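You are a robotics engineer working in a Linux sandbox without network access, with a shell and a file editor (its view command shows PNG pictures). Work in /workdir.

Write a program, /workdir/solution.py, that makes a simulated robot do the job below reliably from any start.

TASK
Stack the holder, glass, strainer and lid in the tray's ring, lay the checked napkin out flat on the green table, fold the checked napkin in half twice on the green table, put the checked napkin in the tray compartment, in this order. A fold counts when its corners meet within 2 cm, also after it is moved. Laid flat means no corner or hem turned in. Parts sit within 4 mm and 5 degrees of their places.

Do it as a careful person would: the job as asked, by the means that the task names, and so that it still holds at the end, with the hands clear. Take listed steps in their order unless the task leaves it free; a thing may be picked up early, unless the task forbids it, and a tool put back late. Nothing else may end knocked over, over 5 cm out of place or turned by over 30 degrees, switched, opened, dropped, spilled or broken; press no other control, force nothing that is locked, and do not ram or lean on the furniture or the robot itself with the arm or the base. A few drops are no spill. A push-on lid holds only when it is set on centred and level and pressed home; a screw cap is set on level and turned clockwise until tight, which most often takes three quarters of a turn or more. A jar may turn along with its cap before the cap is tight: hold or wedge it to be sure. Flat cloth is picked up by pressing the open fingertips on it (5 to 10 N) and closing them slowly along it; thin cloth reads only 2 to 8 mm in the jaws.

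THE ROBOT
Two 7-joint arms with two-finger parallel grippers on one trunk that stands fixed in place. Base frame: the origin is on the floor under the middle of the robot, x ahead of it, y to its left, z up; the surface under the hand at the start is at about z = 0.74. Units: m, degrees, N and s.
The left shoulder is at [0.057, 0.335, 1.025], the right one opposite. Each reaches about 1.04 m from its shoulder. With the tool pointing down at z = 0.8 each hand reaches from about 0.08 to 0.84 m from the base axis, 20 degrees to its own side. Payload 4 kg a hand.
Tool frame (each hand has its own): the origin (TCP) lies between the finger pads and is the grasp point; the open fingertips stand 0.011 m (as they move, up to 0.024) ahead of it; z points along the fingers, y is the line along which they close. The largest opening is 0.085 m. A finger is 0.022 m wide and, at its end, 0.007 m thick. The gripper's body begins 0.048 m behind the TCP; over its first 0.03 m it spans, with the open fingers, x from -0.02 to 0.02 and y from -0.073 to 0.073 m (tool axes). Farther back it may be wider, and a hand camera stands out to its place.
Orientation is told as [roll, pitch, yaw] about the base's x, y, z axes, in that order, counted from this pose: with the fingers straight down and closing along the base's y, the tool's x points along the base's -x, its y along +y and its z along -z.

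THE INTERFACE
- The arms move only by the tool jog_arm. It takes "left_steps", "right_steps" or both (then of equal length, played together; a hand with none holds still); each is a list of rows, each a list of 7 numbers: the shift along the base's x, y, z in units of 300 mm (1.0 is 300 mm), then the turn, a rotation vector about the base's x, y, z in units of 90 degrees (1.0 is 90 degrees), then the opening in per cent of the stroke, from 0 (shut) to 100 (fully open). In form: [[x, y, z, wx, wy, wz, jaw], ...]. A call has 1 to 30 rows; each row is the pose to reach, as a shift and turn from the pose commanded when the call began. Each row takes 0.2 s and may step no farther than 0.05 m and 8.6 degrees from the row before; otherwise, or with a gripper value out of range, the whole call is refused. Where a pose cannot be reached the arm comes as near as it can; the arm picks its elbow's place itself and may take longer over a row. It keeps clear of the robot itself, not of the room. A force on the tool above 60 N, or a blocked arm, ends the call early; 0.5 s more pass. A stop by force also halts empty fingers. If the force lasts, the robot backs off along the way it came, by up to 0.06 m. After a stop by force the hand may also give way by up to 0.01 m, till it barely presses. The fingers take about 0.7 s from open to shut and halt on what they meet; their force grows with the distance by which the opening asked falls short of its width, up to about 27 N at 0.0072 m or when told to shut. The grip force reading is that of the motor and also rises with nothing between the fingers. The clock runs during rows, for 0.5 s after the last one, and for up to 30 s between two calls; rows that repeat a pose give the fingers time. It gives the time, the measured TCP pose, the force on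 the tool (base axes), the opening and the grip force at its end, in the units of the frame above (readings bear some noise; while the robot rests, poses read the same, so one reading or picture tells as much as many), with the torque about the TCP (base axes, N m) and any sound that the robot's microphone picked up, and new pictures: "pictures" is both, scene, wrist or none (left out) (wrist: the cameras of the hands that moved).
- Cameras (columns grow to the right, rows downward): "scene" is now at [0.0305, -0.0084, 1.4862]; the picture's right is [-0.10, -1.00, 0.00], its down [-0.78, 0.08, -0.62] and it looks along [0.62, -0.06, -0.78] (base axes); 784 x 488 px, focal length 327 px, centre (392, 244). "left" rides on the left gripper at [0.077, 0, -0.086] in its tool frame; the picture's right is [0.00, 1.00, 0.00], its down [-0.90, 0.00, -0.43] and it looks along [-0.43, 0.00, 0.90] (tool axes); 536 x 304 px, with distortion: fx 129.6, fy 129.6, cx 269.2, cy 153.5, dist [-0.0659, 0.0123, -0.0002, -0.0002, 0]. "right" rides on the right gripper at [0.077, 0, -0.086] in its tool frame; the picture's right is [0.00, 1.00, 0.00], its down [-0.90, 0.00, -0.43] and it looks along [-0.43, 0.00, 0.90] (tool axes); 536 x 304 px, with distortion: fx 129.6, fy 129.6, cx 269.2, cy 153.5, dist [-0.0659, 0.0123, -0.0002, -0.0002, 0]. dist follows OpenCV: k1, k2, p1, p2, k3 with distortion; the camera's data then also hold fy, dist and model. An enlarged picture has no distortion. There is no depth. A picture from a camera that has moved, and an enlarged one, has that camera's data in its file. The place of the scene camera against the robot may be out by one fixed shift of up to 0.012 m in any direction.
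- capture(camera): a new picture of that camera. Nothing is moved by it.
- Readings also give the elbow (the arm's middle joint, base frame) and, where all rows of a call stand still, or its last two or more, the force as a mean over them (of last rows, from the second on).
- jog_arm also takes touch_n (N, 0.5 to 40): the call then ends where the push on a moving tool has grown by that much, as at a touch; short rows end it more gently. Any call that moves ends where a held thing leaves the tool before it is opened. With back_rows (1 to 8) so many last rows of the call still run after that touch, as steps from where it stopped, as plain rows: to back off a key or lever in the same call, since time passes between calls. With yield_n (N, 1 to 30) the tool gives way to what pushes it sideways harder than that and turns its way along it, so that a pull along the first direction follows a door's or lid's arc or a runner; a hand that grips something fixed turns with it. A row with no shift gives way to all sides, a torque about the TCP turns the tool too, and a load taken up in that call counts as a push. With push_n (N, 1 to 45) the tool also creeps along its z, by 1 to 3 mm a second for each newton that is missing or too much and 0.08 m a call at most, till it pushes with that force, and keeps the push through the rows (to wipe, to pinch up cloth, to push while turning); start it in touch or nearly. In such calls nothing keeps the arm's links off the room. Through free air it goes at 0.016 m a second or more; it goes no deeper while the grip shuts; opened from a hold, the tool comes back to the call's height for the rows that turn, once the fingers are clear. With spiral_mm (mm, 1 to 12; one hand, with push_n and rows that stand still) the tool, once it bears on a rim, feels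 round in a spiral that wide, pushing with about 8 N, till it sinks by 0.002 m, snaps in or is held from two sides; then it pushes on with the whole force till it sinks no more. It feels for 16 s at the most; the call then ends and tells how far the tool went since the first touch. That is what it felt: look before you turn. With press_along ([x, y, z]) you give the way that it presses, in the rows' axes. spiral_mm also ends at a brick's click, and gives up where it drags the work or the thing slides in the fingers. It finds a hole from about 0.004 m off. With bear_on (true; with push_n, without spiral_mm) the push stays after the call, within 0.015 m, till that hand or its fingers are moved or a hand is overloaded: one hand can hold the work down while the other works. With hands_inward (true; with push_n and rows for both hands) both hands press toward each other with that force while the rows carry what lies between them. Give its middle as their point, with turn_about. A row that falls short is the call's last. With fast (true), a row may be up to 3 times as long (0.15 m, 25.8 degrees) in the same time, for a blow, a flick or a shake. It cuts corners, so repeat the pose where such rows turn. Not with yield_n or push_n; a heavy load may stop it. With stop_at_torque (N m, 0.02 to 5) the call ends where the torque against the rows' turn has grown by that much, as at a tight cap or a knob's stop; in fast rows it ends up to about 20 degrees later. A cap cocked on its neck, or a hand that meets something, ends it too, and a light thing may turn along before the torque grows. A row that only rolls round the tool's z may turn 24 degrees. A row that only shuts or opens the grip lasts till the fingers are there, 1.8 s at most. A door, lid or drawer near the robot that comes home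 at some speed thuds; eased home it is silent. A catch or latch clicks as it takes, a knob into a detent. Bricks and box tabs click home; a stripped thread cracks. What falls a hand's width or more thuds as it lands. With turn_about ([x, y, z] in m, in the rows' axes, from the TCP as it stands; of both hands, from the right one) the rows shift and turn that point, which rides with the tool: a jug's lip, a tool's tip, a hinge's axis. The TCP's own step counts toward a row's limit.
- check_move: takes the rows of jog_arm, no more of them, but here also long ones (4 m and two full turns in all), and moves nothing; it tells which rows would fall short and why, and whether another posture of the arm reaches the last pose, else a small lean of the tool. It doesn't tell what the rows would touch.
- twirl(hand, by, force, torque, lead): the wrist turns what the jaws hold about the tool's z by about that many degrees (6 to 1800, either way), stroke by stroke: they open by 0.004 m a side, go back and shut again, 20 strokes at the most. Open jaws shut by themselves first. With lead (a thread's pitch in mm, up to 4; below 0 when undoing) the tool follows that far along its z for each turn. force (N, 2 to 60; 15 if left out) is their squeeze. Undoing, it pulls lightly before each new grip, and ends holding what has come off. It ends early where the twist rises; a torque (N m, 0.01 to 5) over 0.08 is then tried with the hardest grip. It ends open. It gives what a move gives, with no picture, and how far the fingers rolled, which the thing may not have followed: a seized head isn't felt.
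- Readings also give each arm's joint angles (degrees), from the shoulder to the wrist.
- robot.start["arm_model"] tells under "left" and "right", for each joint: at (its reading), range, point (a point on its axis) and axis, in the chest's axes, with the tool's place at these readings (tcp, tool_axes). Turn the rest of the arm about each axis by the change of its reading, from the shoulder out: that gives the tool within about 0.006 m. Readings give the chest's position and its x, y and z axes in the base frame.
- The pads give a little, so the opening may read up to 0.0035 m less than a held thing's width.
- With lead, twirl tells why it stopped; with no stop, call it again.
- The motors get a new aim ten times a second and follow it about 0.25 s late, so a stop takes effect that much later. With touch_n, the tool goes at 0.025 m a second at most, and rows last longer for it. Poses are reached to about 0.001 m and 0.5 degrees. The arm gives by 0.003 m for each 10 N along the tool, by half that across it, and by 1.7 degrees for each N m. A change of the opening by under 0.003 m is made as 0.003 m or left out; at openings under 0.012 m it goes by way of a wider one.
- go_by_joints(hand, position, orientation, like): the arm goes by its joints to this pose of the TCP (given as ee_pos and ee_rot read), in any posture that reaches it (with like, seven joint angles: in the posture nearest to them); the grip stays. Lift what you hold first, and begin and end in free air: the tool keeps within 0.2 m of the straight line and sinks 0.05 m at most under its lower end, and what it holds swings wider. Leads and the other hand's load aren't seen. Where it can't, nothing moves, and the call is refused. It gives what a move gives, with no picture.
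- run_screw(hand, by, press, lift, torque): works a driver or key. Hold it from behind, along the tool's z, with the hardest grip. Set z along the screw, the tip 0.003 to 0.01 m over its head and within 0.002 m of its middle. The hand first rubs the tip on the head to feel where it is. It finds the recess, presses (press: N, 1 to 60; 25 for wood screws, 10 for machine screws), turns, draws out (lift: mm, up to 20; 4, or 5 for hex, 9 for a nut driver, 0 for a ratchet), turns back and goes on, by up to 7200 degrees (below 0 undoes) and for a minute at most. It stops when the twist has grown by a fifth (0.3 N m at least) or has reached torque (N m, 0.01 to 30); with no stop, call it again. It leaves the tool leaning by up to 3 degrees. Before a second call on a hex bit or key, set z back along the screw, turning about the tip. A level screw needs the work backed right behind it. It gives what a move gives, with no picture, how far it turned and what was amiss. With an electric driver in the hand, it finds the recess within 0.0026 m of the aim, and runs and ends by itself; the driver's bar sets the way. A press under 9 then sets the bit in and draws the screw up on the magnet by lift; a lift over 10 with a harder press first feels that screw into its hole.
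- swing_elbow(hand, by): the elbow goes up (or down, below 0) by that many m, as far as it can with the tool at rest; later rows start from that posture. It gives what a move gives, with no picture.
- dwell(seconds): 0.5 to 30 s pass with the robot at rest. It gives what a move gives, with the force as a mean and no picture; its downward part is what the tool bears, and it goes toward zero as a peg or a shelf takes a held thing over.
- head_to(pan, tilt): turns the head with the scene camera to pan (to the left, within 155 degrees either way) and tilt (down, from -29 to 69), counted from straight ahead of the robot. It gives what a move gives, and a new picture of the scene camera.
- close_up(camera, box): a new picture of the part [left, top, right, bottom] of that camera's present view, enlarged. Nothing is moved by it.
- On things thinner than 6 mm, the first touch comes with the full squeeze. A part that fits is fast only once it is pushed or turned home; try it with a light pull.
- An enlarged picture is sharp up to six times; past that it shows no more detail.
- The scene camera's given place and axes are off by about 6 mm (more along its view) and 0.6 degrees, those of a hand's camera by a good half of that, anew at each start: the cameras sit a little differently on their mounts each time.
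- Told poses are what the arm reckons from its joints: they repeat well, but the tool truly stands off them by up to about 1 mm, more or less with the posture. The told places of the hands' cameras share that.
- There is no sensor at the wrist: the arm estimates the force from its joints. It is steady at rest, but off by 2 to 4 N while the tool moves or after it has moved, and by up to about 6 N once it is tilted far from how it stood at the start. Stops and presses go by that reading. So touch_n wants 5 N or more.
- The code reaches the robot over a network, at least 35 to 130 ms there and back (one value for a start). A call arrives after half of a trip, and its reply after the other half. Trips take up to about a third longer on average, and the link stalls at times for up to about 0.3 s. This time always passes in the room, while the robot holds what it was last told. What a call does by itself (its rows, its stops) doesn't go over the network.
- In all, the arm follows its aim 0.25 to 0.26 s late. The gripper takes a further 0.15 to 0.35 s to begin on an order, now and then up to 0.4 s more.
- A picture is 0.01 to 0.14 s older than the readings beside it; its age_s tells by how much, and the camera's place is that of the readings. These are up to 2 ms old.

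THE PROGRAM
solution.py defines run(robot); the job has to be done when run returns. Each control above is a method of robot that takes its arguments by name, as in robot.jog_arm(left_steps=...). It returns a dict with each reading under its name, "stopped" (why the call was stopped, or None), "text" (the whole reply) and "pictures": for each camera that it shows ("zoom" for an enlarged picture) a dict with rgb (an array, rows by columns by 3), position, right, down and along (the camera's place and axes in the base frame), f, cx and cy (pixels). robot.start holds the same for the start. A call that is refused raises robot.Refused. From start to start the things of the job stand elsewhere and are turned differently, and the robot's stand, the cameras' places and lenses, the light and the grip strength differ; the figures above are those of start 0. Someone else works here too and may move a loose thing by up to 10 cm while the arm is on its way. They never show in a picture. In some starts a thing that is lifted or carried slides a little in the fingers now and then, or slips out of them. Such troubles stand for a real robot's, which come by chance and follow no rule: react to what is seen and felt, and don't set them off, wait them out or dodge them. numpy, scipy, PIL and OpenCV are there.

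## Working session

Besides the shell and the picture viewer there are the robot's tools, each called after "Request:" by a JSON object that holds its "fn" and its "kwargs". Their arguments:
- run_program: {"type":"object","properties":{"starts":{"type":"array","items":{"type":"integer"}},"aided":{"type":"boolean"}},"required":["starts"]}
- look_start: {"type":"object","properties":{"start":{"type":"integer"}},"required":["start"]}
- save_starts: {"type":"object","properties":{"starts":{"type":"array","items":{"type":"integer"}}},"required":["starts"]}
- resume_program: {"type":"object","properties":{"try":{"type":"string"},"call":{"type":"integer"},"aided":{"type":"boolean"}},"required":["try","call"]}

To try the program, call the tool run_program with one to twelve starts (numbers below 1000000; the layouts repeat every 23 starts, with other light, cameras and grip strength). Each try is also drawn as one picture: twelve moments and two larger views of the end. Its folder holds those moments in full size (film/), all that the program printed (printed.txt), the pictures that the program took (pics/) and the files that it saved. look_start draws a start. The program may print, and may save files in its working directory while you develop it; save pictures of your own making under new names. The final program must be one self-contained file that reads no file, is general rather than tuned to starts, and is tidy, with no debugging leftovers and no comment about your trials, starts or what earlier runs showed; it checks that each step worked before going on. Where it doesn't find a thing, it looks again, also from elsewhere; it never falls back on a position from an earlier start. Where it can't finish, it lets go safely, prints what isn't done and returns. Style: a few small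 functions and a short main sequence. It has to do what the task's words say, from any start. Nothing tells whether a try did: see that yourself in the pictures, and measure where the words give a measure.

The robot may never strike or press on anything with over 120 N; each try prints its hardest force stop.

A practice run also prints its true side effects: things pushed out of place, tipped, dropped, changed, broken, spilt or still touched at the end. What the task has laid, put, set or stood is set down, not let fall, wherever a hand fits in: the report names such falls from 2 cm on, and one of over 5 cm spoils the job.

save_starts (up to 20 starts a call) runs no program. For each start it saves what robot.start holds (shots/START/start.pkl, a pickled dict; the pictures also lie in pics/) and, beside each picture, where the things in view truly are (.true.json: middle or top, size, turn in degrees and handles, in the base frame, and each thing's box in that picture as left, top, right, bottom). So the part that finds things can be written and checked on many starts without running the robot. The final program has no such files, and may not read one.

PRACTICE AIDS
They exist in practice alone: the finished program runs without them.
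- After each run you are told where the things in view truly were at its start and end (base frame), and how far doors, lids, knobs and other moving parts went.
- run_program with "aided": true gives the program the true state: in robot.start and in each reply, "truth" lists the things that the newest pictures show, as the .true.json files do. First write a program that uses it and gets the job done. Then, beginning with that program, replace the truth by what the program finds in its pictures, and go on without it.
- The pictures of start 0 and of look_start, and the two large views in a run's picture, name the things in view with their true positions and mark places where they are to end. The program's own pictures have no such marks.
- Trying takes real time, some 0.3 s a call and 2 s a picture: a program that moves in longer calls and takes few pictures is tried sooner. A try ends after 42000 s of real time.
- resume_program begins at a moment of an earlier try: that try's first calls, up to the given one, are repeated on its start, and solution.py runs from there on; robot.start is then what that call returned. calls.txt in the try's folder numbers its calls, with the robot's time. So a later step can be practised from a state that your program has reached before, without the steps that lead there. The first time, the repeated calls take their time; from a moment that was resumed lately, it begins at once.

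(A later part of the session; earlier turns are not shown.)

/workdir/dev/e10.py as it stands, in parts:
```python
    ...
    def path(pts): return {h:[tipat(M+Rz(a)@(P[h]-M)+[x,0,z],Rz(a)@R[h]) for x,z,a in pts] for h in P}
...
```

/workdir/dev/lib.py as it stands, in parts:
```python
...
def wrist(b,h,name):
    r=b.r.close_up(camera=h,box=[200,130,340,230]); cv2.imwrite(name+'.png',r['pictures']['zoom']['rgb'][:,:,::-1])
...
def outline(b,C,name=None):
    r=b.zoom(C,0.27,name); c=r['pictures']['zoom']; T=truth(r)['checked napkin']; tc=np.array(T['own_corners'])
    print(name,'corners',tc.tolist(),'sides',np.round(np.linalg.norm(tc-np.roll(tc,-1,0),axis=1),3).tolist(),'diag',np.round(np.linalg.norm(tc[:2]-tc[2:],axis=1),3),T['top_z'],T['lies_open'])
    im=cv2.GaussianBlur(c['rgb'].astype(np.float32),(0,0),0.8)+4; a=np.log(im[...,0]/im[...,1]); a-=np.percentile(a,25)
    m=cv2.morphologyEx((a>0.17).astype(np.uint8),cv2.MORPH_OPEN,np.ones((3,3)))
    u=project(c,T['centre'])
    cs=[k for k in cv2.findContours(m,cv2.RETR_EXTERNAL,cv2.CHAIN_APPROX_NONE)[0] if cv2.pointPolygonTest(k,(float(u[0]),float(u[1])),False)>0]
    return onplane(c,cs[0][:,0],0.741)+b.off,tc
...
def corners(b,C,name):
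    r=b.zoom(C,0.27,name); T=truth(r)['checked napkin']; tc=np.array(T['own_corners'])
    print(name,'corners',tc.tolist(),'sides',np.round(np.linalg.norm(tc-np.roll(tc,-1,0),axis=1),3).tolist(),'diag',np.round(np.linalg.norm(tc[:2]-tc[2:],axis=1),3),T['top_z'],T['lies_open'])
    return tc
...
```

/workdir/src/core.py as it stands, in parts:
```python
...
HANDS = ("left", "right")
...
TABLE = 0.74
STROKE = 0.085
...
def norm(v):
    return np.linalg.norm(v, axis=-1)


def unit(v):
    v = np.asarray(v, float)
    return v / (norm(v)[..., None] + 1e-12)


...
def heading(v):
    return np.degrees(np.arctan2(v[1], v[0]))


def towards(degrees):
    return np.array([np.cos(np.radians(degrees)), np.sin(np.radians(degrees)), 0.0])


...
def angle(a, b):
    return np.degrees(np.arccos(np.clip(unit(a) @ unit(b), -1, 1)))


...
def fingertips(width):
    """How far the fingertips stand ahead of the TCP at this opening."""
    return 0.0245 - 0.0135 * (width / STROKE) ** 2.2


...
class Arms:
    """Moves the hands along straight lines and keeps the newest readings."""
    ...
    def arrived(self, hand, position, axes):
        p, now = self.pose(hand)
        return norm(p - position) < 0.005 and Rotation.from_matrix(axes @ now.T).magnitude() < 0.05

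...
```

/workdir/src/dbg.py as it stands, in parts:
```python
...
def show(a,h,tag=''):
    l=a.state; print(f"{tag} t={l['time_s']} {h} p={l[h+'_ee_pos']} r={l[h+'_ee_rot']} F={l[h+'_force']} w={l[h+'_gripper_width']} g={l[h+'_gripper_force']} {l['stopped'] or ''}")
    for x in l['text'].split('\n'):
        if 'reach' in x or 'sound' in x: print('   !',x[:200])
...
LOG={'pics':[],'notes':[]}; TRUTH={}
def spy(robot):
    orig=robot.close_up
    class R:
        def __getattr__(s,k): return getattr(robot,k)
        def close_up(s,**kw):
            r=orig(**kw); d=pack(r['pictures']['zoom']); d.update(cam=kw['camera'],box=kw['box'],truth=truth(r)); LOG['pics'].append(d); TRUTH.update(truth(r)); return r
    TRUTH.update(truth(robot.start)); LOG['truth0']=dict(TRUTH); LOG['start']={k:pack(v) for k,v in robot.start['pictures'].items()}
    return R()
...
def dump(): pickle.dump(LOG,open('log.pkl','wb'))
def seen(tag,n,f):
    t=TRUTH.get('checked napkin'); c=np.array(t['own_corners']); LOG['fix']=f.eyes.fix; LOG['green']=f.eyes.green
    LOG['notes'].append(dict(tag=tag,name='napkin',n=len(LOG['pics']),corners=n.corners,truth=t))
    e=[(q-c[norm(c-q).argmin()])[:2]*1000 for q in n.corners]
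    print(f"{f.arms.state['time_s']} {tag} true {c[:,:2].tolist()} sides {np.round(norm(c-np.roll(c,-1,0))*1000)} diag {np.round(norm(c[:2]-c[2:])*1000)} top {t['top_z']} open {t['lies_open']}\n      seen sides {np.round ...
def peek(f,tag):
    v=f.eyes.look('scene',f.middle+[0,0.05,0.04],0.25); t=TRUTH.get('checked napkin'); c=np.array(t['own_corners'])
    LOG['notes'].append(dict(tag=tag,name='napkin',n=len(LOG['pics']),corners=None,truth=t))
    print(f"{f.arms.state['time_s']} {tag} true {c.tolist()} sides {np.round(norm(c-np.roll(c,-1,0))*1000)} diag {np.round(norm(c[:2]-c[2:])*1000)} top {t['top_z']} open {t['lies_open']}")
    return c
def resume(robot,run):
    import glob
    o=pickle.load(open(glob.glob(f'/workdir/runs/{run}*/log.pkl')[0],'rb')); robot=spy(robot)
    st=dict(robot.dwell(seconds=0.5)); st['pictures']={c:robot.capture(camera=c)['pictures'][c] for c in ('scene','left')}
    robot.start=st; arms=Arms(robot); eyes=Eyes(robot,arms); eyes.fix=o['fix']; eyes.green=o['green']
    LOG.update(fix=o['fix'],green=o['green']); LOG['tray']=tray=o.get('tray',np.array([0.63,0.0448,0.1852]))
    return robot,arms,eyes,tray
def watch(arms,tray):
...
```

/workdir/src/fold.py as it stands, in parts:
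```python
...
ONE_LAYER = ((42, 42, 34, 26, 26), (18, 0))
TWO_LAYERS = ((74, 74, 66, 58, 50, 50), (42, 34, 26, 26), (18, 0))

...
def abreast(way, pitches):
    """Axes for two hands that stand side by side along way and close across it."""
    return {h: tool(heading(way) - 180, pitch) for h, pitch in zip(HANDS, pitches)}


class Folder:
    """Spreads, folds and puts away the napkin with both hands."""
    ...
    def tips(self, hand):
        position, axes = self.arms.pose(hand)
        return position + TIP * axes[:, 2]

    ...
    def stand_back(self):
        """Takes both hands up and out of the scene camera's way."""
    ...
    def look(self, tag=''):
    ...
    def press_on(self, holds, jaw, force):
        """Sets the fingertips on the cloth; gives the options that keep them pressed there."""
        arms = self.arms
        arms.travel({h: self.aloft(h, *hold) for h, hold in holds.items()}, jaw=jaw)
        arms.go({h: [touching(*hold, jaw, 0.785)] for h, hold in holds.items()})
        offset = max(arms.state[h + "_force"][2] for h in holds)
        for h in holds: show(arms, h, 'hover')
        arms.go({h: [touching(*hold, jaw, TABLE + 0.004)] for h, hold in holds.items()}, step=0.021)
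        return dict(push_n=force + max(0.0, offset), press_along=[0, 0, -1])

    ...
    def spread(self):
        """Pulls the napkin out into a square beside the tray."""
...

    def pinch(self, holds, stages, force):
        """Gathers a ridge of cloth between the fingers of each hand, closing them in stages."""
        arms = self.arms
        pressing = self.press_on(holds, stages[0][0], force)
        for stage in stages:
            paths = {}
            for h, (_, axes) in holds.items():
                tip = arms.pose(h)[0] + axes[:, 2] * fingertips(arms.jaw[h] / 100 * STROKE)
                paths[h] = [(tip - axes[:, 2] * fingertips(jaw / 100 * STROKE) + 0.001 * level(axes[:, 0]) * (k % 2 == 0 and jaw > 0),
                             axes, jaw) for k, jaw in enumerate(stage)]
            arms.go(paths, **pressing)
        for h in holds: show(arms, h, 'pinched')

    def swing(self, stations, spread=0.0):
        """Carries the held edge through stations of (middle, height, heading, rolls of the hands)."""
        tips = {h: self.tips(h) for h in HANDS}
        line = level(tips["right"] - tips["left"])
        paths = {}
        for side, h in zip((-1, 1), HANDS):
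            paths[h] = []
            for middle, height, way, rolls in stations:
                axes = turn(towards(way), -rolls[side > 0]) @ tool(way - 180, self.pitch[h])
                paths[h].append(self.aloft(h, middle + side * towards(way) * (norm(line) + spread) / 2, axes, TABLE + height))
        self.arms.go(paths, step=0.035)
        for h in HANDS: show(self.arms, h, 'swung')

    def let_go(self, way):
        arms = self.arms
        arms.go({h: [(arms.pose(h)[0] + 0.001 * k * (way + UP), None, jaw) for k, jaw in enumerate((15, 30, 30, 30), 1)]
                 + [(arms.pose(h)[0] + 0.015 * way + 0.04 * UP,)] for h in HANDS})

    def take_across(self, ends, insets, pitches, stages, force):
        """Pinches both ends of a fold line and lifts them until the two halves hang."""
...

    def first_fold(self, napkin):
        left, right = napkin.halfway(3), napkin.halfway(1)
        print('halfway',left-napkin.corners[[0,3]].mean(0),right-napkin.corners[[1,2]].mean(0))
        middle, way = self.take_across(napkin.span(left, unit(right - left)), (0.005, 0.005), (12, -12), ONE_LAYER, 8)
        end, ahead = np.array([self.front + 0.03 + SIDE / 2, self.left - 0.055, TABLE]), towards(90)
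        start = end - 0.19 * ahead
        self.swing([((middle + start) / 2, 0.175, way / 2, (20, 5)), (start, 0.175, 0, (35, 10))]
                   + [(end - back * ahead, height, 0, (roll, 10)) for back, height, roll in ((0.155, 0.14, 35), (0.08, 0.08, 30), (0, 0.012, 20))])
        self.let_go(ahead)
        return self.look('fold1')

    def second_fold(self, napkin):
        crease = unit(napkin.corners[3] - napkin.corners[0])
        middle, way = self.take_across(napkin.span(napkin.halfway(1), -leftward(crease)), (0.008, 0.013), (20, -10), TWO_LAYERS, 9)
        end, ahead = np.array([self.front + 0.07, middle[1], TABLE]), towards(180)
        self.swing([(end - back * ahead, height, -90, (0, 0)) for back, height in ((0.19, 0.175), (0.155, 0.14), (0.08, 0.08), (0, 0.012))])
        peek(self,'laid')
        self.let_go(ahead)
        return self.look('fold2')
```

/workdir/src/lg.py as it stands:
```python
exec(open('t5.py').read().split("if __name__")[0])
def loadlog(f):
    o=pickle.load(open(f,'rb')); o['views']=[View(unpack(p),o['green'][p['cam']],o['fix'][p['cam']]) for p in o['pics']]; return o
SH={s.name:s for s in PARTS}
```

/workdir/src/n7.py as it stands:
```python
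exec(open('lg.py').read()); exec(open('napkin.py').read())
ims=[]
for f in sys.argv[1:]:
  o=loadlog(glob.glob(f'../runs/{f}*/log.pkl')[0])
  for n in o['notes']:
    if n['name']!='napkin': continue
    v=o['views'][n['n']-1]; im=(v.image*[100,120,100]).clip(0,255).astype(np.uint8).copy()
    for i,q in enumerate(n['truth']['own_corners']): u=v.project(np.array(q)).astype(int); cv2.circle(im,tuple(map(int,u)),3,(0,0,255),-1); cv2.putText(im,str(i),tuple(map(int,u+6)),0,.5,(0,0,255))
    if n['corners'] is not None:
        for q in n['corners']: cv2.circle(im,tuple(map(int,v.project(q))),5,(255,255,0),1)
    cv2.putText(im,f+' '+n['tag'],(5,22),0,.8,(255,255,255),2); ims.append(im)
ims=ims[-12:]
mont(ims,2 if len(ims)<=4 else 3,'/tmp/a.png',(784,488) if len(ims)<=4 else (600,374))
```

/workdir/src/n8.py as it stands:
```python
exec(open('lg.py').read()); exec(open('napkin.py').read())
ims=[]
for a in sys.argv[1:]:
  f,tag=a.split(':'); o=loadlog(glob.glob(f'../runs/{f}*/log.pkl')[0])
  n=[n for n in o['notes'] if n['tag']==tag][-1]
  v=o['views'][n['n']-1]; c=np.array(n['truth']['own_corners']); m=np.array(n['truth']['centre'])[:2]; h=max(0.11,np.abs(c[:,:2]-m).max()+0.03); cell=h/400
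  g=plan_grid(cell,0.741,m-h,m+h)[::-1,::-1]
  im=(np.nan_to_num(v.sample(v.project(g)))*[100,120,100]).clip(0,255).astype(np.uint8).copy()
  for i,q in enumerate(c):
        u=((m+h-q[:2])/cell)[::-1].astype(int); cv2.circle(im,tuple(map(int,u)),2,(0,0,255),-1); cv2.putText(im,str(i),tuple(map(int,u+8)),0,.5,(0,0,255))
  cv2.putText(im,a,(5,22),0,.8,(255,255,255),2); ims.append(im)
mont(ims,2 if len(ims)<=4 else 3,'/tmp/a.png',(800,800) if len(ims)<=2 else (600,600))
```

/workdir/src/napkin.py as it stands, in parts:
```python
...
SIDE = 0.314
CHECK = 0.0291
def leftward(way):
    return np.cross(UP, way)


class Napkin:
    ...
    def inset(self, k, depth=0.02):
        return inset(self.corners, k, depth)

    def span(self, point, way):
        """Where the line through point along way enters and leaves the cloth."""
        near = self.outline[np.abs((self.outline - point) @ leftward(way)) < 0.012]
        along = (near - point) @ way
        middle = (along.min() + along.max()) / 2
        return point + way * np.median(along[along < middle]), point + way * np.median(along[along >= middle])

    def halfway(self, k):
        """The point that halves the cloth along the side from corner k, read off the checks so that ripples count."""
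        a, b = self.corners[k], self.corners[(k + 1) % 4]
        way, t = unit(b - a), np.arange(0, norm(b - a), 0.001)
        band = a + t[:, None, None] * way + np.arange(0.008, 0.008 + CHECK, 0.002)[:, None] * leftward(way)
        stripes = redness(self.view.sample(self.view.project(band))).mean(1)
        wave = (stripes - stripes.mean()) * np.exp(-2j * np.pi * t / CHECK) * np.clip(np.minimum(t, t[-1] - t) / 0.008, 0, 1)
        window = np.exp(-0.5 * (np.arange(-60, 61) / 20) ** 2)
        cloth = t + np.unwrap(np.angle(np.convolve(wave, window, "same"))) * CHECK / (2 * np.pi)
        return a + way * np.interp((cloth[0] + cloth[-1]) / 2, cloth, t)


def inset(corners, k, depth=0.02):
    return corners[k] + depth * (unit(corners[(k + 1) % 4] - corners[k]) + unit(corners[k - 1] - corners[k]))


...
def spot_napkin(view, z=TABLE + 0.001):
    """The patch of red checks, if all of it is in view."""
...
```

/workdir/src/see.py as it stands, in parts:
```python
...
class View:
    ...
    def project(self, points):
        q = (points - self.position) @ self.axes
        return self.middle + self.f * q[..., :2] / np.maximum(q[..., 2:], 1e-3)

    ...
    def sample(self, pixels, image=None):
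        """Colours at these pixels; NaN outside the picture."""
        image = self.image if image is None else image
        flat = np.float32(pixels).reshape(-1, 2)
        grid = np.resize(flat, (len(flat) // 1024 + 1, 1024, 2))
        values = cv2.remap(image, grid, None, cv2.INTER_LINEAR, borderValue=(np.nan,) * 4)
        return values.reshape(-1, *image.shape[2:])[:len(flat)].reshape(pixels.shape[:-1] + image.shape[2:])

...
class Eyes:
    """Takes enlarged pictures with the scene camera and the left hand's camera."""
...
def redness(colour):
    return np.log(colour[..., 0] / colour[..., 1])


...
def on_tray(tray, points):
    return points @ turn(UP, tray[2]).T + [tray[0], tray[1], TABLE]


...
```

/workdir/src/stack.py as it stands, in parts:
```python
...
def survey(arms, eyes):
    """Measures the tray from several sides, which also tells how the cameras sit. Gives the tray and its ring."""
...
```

```bash
cd /workdir/src; python3 n7.py 028; cp /tmp/a.png /tmp/b.png; python3 n8.py 028:fold2 028:laid; cat ../runs/028_start25/calls.txt | tail -20 | tr '\n' ';'
```

```text
58 88.5 s close_up;59 89.6 s dwell;60 89.7 s capture;61 89.8 s capture;62 89.9 s close_up;63 90.1 s close_up;64 92.7 s jog_arm;65 94.8 s jog_arm;66 96.0 s jog_arm;67 98.3 s jog_arm;68 99.8 s jog_arm;69 99.9 s close_up;70 102.5 s jog_arm;71 102.7 s close_up;72 106.0 s jog_arm;73 106.0 s close_up;74 107.7 s jog_arm;75 108.9 s jog_arm;76 111.4 s jog_arm;77 111.5 s close_up;
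```

View /tmp/a.png

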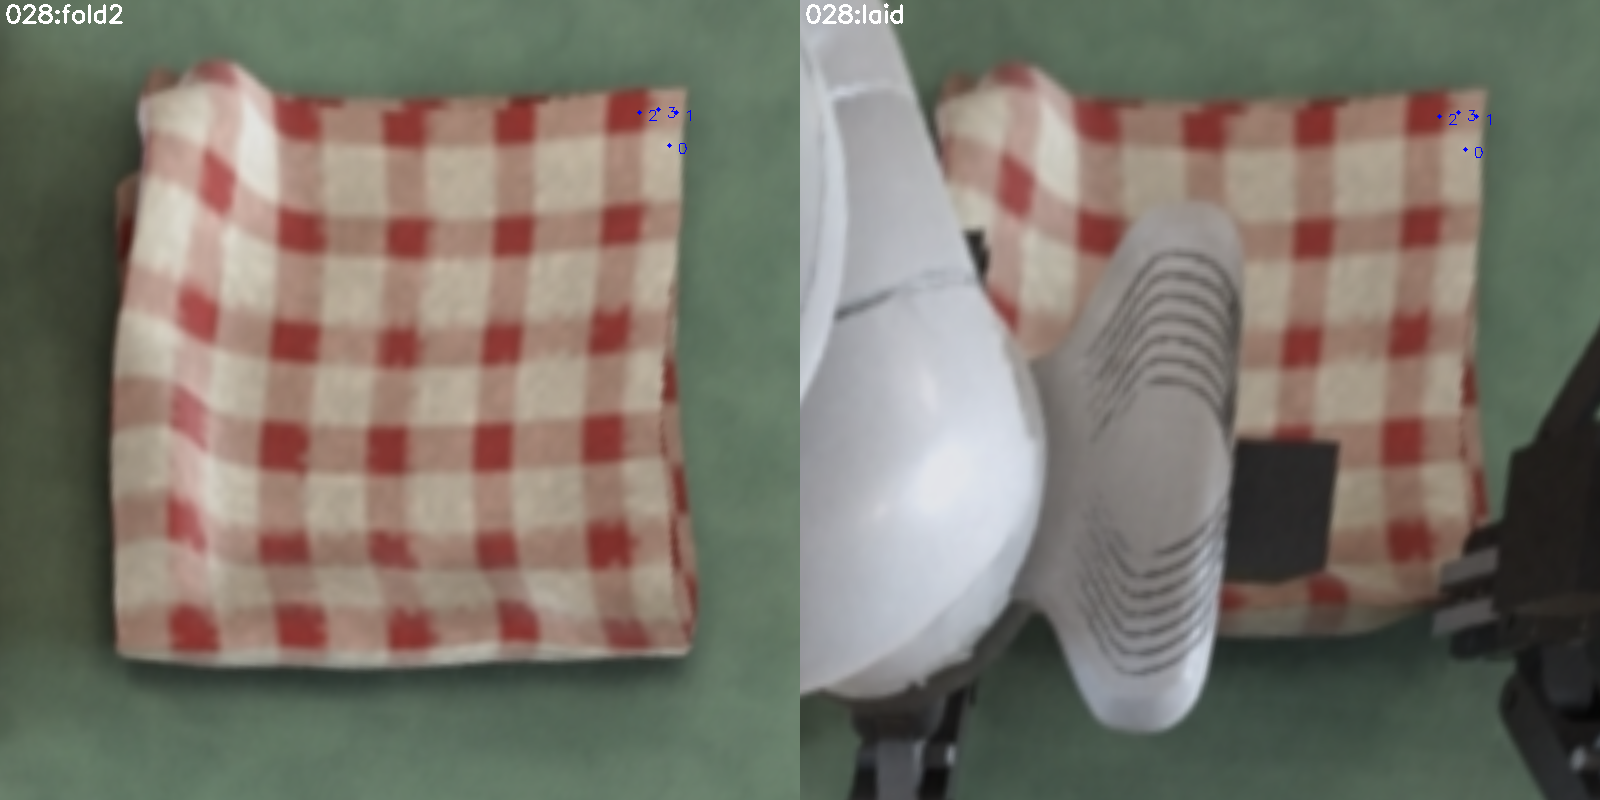

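```bash
cd /workdir/src
python3 - <<'E'
s=open('fold.py').read()
s=s.replace('''    def pinch(self, holds, stages, force):''','''    def pinch(self, holds, stages, force, toward=np.zeros(3)):''')
s=s.replace('''                paths[h] = [(tip - axes[:, 2] * fingertips(jaw / 100 * STROKE) + 0.001''','''                paths[h] = [(tip + toward * (arms.jaw[h] - jaw) / 200 * STROKE - axes[:, 2] * fingertips(jaw / 100 * STROKE) + 0.001''')
s+='''
    def put_away(self, napkin):
        way = unit(napkin.corners[1] - napkin.corners[0])
        inward = leftward(way)
        crease = napkin.span(napkin.centre, inward)[0]
        ends = napkin.span(crease + 0.03 * inward, way)
        points = ends[0] + 0.012 * way - 0.025 * inward, ends[1] - 0.008 * way - 0.025 * inward
        self.pitch = dict(zip(HANDS, (16, -10)))
        holds = {h: (p, axes) for (h, axes), p in zip(abreast(way, (16, -10)).items(), points)}
        self.pinch(holds, ((50, 50, 42, 34, 26, 26), (18, 9, 0)), 8, inward)
        peek(self,'pinched')
        middle = (self.tips("left") + self.tips("right")) / 2
        ahead = -towards(self.tray[2])
        end = on_tray(self.tray, np.array([-0.052 - 0.07, 0, 0]))
        course = self.tray[2] - 90
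        self.swing([(middle, 0.03, heading(way), (0, 0)), (middle + 0.08 * inward, 0.2, heading(way), (0, 0))])
        peek(self,'hang')
        self.swing([(end - 0.13 * ahead, 0.2, course, (0, 0)), (end - 0.165 * ahead, 0.18, course, (0, 0))])
        peek(self,'over')
        self.swing([(end - back * ahead, height, course, (-r, -r)) for back, height, r in ((0.145, 0.14, 5), (0.075, 0.085, 12), (0, 0.02, 20))])
        peek(self,'laid')
        self.let_go(ahead)
        self.stand_back()
        self.middle = self.middle + [0, 0.2, 0]
        peek(self,'end')
'''
open('fold.py','w').write(s)
E
cat > x4.py <<'E'
def run(robot):
    t0=time.time(); robot,arms,eyes,tray=resume(robot,'026'); watch(arms,tray)
    try:
        f=Folder(arms,eyes,tray); n=f.look('fold2')
        f.put_away(n)
    except Trouble as e: print('TROUBLE',e)
    finally: dump(); print('real',time.time()-t0)
E
./mk.sh core.py see.py parts.py stack.py napkin.py fold.py dbg.py x4.py
```

```text
(no output)
```

Request:
{"fn": "resume_program", "kwargs": {"try": "028_start25", "call": 77, "aided": true}}

```text
start 25: the program ran to its end; ended at 137 s after 21 calls; force stops 0; side effects: none; picture: runs/029_start25/film.png
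truly, at the start (base frame, m): glass holder middle [0.749, 0.306, 0.781], turned 66.0 degrees; tea glass middle [0.658, 0.25, 0.795], turned -90.0 degrees; tea strainer middle [0.575, 0.25, 0.783], turned -90.0 degrees; strainer lid middle [0.496, 0.31, 0.763], turned -103.0 degrees; checked napkin middle [0.634, -0.294, 0.752], its own corners [[0.567, -0.177, 0.741], [0.437, -0.3, 0.741], [0.71, -0.409, 0.741], [0.832, -0.28, 0.741]], 56% lying open; green table top [0.765, -0.04, 0.74], turned -90.0 degrees; tray compartment top [0.578, 0.045, 0.746], turned -90.0 degrees; narrow board middle [0.63, 0.25, 0.746], turned -90.0 degrees; tea tray middle [0.63, 0.045, 0.75], turned -90.0 degrees
truly, at the end (base frame, m): glass holder middle [0.749, 0.306, 0.781], turned 66.0 degrees; tea glass middle [0.658, 0.25, 0.795], turned -90.0 degrees; tea strainer middle [0.575, 0.25, 0.783], turned -90.0 degrees; strainer lid middle [0.496, 0.31, 0.763], turned -103.0 degrees; checked napkin middle [0.572, 0.047, 0.749], its own corners [[0.648, -0.029, 0.747], [0.65, -0.026, 0.753], [0.65, -0.013, 0.753], [0.648, -0.031, 0.748]], 26% lying open; green table top [0.765, -0.04, 0.74], turned -90.0 degrees; tray compartment top [0.577, 0.045, 0.746], turned -90.0 degrees; tea tray middle [0.63, 0.045, 0.75], turned -90.0 degrees; narrow board middle [0.63, 0.25, 0.746], turned -90.0 degrees
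112.6 fold2 true [[0.626, -0.267], [0.635, -0.269], [0.635, -0.259], [0.636, -0.264]] sides [12. 10.  9. 10.] diag [14.  9.] top 0.766 open 0.27
      seen sides [158. 153. 146. 161.] area 0.250 err [[-140.0, 151.0], [-138.0, -6.0], [5.0, -7.0], [12.0, 134.0]]
hover t=116.7 left p=[0.4878, -0.131, 0.8097] r=[-0.2, 16.1, 90.4] F=[0.0, 0.1, 0.1] w=0.0421 g=0.1 
hover t=116.7 right p=[0.4881, -0.2595, 0.8078] r=[0.1, -10.2, 90.5] F=[1.3, 1.2, 0.2] w=0.0428 g=0.1 
pinched t=122.1 left p=[0.5097, -0.1312, 0.7683] r=[-0.1, 15.8, 90.6] F=[-0.1, -0.1, 7.0] w=0.005 g=6.0 
pinched t=122.1 right p=[0.5108, -0.2591, 0.7677] r=[0.0, -10.0, 90.6] F=[-2.4, 1.1, 9.5] w=0.0036 g=39.7 
122.1 pinched true [[0.637, -0.261, 0.741], [0.649, -0.26, 0.748], [0.648, -0.251, 0.748], [0.647, -0.258, 0.741]] sides [14.  9. 10. 10.] diag [16.  8.] top 0.768 open 0.23
swung t=124.2 left p=[0.5885, -0.1272, 0.9571] r=[0.3, 16.0, 90.7] F=[0.4, -0.2, -1.2] w=0.0029 g=40.0 
swung t=124.2 right p=[0.5899, -0.2588, 0.959] r=[0.6, -10.0, 90.5] F=[0.2, 1.1, -0.1] w=0.0036 g=40.0 
124.2 hang true [[0.586, -0.27, 0.793], [0.597, -0.265, 0.793], [0.599, -0.255, 0.793], [0.586, -0.274, 0.792]] sides [12. 10. 23.  4.] diag [20. 14.] top 0.949 open 0.06
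swung t=126.8 left p=[0.6723, 0.1107, 0.9435] r=[0.0, 15.8, 90.0] F=[0.0, 0.9, -0.3] w=0.0029 g=40.0 
swung t=126.8 right p=[0.6733, -0.0195, 0.9444] r=[-1.2, -10.6, 90.4] F=[0.6, -0.8, 0.3] w=0.0036 g=40.2 
126.8 over true [[0.661, -0.029, 0.778], [0.672, -0.024, 0.778], [0.675, -0.014, 0.778], [0.663, -0.034, 0.778]] sides [12. 10. 23.  5.] diag [21. 13.] top 0.935 open 0.08
swung t=129.3 left p=[0.4989, 0.1112, 0.7822] r=[-20.7, 15.2, 84.7] F=[1.3, -0.5, -0.6] w=0.0029 g=40.3 
swung t=129.3 right p=[0.4996, -0.0201, 0.7831] r=[-20.0, -9.6, 93.6] F=[0.9, 1.8, 0.6] w=0.0036 g=39.9 
129.3 laid true [[0.648, -0.029, 0.747], [0.65, -0.026, 0.754], [0.65, -0.013, 0.754], [0.648, -0.031, 0.748]] sides [ 8. 13. 19.  2.] diag [18.  8.] top 0.774 open 0.25
136.5 end true [[0.648, -0.029, 0.747], [0.65, -0.026, 0.753], [0.65, -0.013, 0.753], [0.648, -0.031, 0.748]] sides [ 7. 13. 19.  2.] diag [17.  7.] top 0.765 open 0.26
real 312.63562083244324
```

```bash
cd /workdir/src; python3 n7.py 029
```

```text
(no output)
```

View /tmp/a.png

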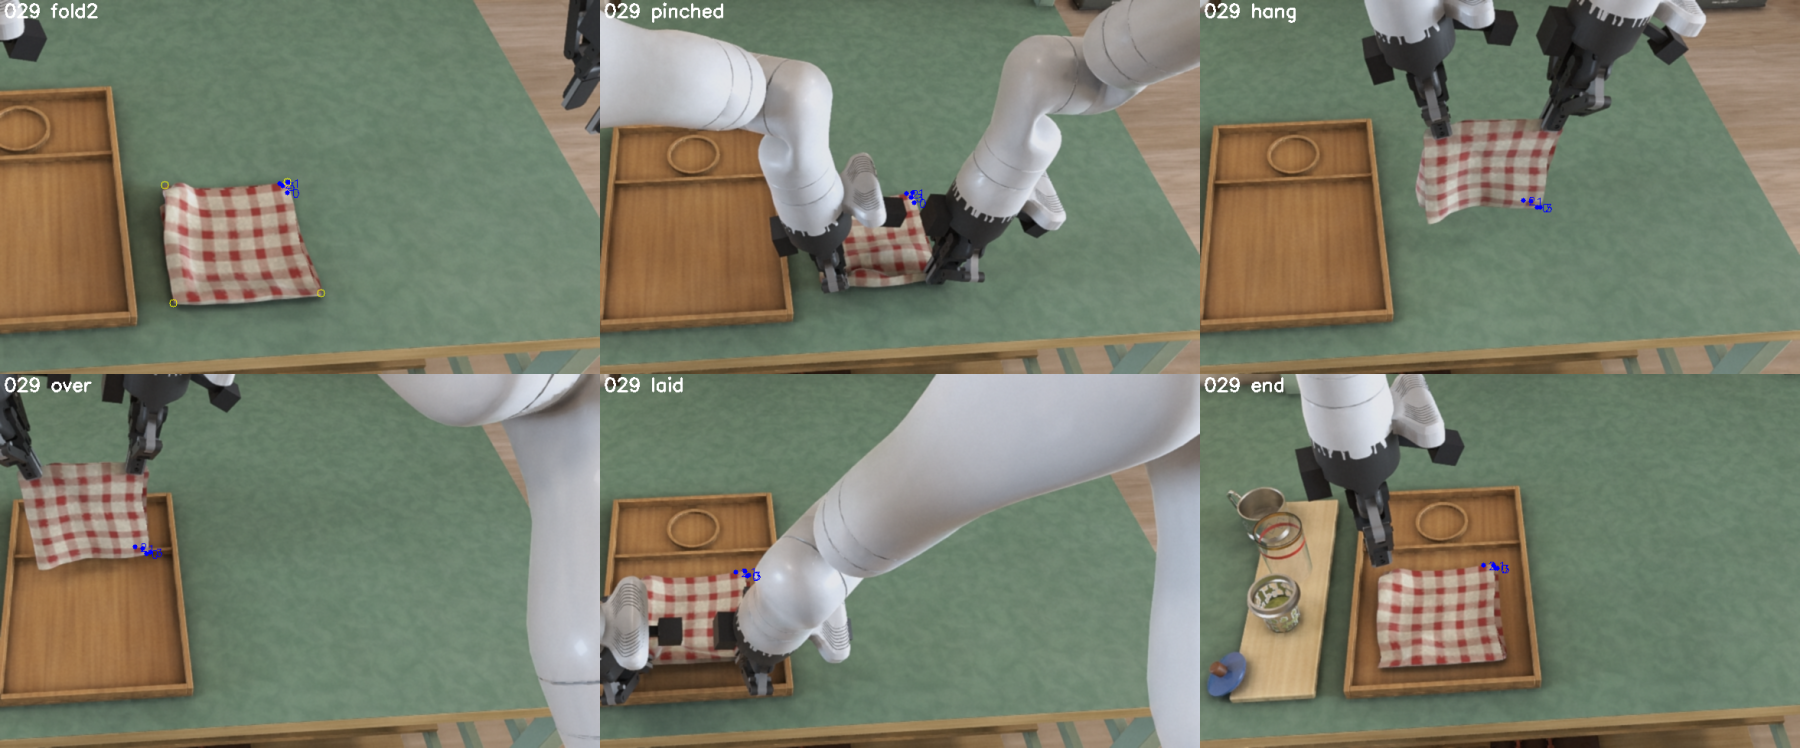

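```bash
cd /workdir/src
python3 - <<'E'
s=open('napkin.py').read()
a=s.index('    def halfway(self, k):'); b=s.index('def inset(corners')
s=s[:a]+'''    def ruler(self, k):
        """Points along the side from corner k, and how much cloth lies before each, counted in checks."""
        a, b = self.corners[k], self.corners[(k + 1) % 4]
        way, t = unit(b - a), np.arange(0, norm(b - a), 0.001)
        points = a + t[:, None] * way
        band = points[:, None] + np.arange(0.01, 0.01 + CHECK, 0.002)[:, None] * leftward(way)
        stripes = redness(self.view.sample(self.view.project(band))).mean(1)
        wave = (stripes - stripes.mean()) * np.exp(-2j * np.pi * t / CHECK) * np.clip(np.minimum(t, t[-1] - t) / 0.008, 0, 1)
        window = np.exp(-0.5 * (np.arange(-60, 61) / 20) ** 2)
        return points, t / CHECK + np.unwrap(np.angle(np.convolve(wave, window, "same"))) / (2 * np.pi)

    def middle_mark(self, k):
        """Where between two stripes the middle of this side and of the opposite one falls."""
        marks = [sign * self.ruler(side)[1][[0, -1]].mean() for sign, side in ((1, k), (-1, (k + 2) % 4))]
        return np.angle(np.exp(2j * np.pi * np.array(marks)).sum()) / (2 * np.pi)

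    def halfway(self, k, mark):
        """The point near the middle of the side from corner k where the checks show this mark."""
        points, checks = self.ruler(k)
        return points[np.abs(checks - mark - np.round(checks[[0, -1]].mean() - mark)).argmin()]

    def sharpness(self, k):
        """How far corner k stands out from the hems beside it."""
        near = self.outline[np.abs(norm(self.outline - self.corners[k]) - 0.014) < 0.002]
        out = unit(self.corners[k] - self.inset(k))
        sides = (near - self.corners[k]) @ leftward(out) > 0
        return np.mean([(self.corners[k] - near[sides == side].mean(0)) @ out for side in (True, False)])


'''+s[b:]
open('napkin.py','w').write(s)
s=open('fold.py').read()
a=s.index('    def first_fold'); b=s.index('    def put_away')
s=s[:a]+'''    def first_fold(self, napkin):
        mark, self.mark = napkin.middle_mark(1), napkin.middle_mark(0)
        left, right = napkin.halfway(3, -mark), napkin.halfway(1, mark)
        print('halfway',left-napkin.corners[[0,3]].mean(0),right-napkin.corners[[1,2]].mean(0),mark,self.mark)
        middle, way = self.take_across(napkin.span(left, unit(right - left)), (0.005, 0.005), (12, -12), ONE_LAYER, 8)
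        end, ahead = np.array([self.front + 0.03 + SIDE / 2, self.left - 0.055, TABLE]), towards(90)
        start = end - 0.19 * ahead
        self.swing([((middle + start) / 2, 0.175, way / 2, (20, 5)), (start, 0.175, 0, (35, 10))]
                   + [(end - back * ahead, height, 0, (roll, 10)) for back, height, roll in ((0.155, 0.14, 35), (0.08, 0.08, 30), (0, 0.012, 20))])
        self.let_go(ahead)
        return self.look('fold1')

    def second_fold(self, napkin):
        crease = unit(napkin.corners[3] - napkin.corners[0])
        ends = napkin.span(napkin.halfway(1, self.mark), -leftward(crease)); print('ends',ends,crease)
        middle, way = self.take_across(ends, (-0.002, 0.0035), (14, -12), TWO_LAYERS, 8)
        end, ahead = np.array([max(0.47, self.front + 0.07), middle[1], TABLE]), towards(180)
        self.swing([(end - back * ahead, height, -90, (-r, -r)) for back, height, r in ((0.19, 0.175, 0), (0.155, 0.14, 5), (0.08, 0.08, 15), (0, 0.014, 25))])
        self.let_go(ahead)
        return self.look('fold2')

'''+s[b:]
s=s.replace('TWO_LAYERS = ((74, 74, 66, 58, 50, 50), (42, 34, 26, 26), (18, 0))','TWO_LAYERS = ((50, 50, 42, 34, 26, 26), (18, 0))')
s=s.replace("        for h in holds: show(arms, h, 'pinched')\n","        for h in holds: show(arms, h, 'pinched'); wrist(self,h)\n")
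s=s.replace("        for h in holds: show(arms, h, 'hover')\n","")
s=s.replace("        peek(self,'over')\n","").replace("        peek(self,'laid')\n","")
s=s.replace("        for h in HANDS: show(self.arms, h, 'swung')\n","        for h, path in paths.items():\n            if not self.arms.arrived(h,*path[-1]): print('   SHORT',path[-1][0]); show(self.arms, h, 'swung')\n")
open('fold.py','w').write(s)
s=open('dbg.py').read()
s=s.replace("""err {np.round(e).tolist()}")""","""err {np.round(e).astype(int).tolist()} checks {[round(float(np.ptp(n.ruler(k)[1])),2) for k in range(4)]} sharp {[round(float(n.sharpness(k))*1000,1) for k in range(4)]}")""")
s=s.replace("true {c[:,:2].tolist()} sides","true {c.tolist()} sides")
s+='''def wrist(f,h):
    f.eyes.robot.close_up(camera=h,box=[200,130,340,230]); LOG['notes'].append(dict(tag='w'+h,name='wrist',n=len(LOG['pics'])))
'''
open('dbg.py','w').write(s)
s=open('lg.py').read()
s=s.replace("o['green'][p['cam']],o['fix'][p['cam']]","o['green'].get(p['cam'],o['green']['left']),o['fix'].get(p['cam'],np.zeros(6))")
open('lg.py','w').write(s)
E
cat > x3.py <<'E'
def run(robot):
    t0=time.time(); robot=spy(robot); arms=Arms(robot); eyes=Eyes(robot,arms)
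    try:
        tray,ring=survey(arms,eyes); LOG['tray']=tray; watch(arms,tray)
        f=Folder(arms,eyes,tray)
        n=f.spread(); n=f.first_fold(n); n=f.second_fold(n); f.put_away(n)
    except Trouble as e: print('TROUBLE',e)
    finally: dump(); print('real',time.time()-t0)
E
cat > /tmp/r.py <<'E'
exec(open('lg.py').read()); exec(open('napkin.py').read())
for f in ('026','027'):
  o=loadlog(glob.glob(f'../runs/{f}*/log.pkl')[0])
  for n in o['notes']:
    if n['name']=='napkin' and n['corners'] is not None:
        k=spot_napkin(o['views'][n['n']-1]); print(n['tag'],[round(float(np.ptp(k.ruler(i)[1])),2) for i in range(4)],[round(float(k.sharpness(i))*1000,1) for i in range(4)],k.middle_mark(0),k.middle_mark(1))
        if n['tag']=='flat': m=k.middle_mark(0)
        if n['tag']=='fold1': print(k.halfway(1,m))
E
python3 - < /tmp/r.py; ./mk.sh core.py see.py parts.py stack.py napkin.py fold.py dbg.py x3.py
```

```text
start [6.35, 10.54, 6.05, 10.23] [7.1, 10.4, 3.6, 9.2] 0.3829396314967336 -0.30051628856686624
near [10.66, 10.6, 10.24, 10.62] [8.5, 9.0, 9.4, 10.2] -0.2921383907140702 -0.16296566463504394
far [10.62, 10.68, 10.44, 10.64] [9.3, 9.3, 7.2, 9.2] -0.21045223794807266 -0.1613591359286279
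middle [10.55, 10.75, 10.38, 10.7] [8.7, 9.3, 7.1, 9.4] -0.19363140119951838 -0.16338495062320507
flat [10.59, 10.72, 10.42, 10.62] [9.0, 9.1, 6.9, 9.3] -0.210071859386092 -0.160857324781512
fold1 [5.29, 10.56, 5.28, 10.4] [6.9, 7.4, 9.9, 7.5] -0.039698893301178234 -0.0973508181565803
[ 0.6059 -0.2714  0.741 ]
fold2 [5.14, 4.97, 5.67, 5.77] [7.6, 5.2, 9.4, 10.8] -0.23631607520850345 -0.3296042644858971
```

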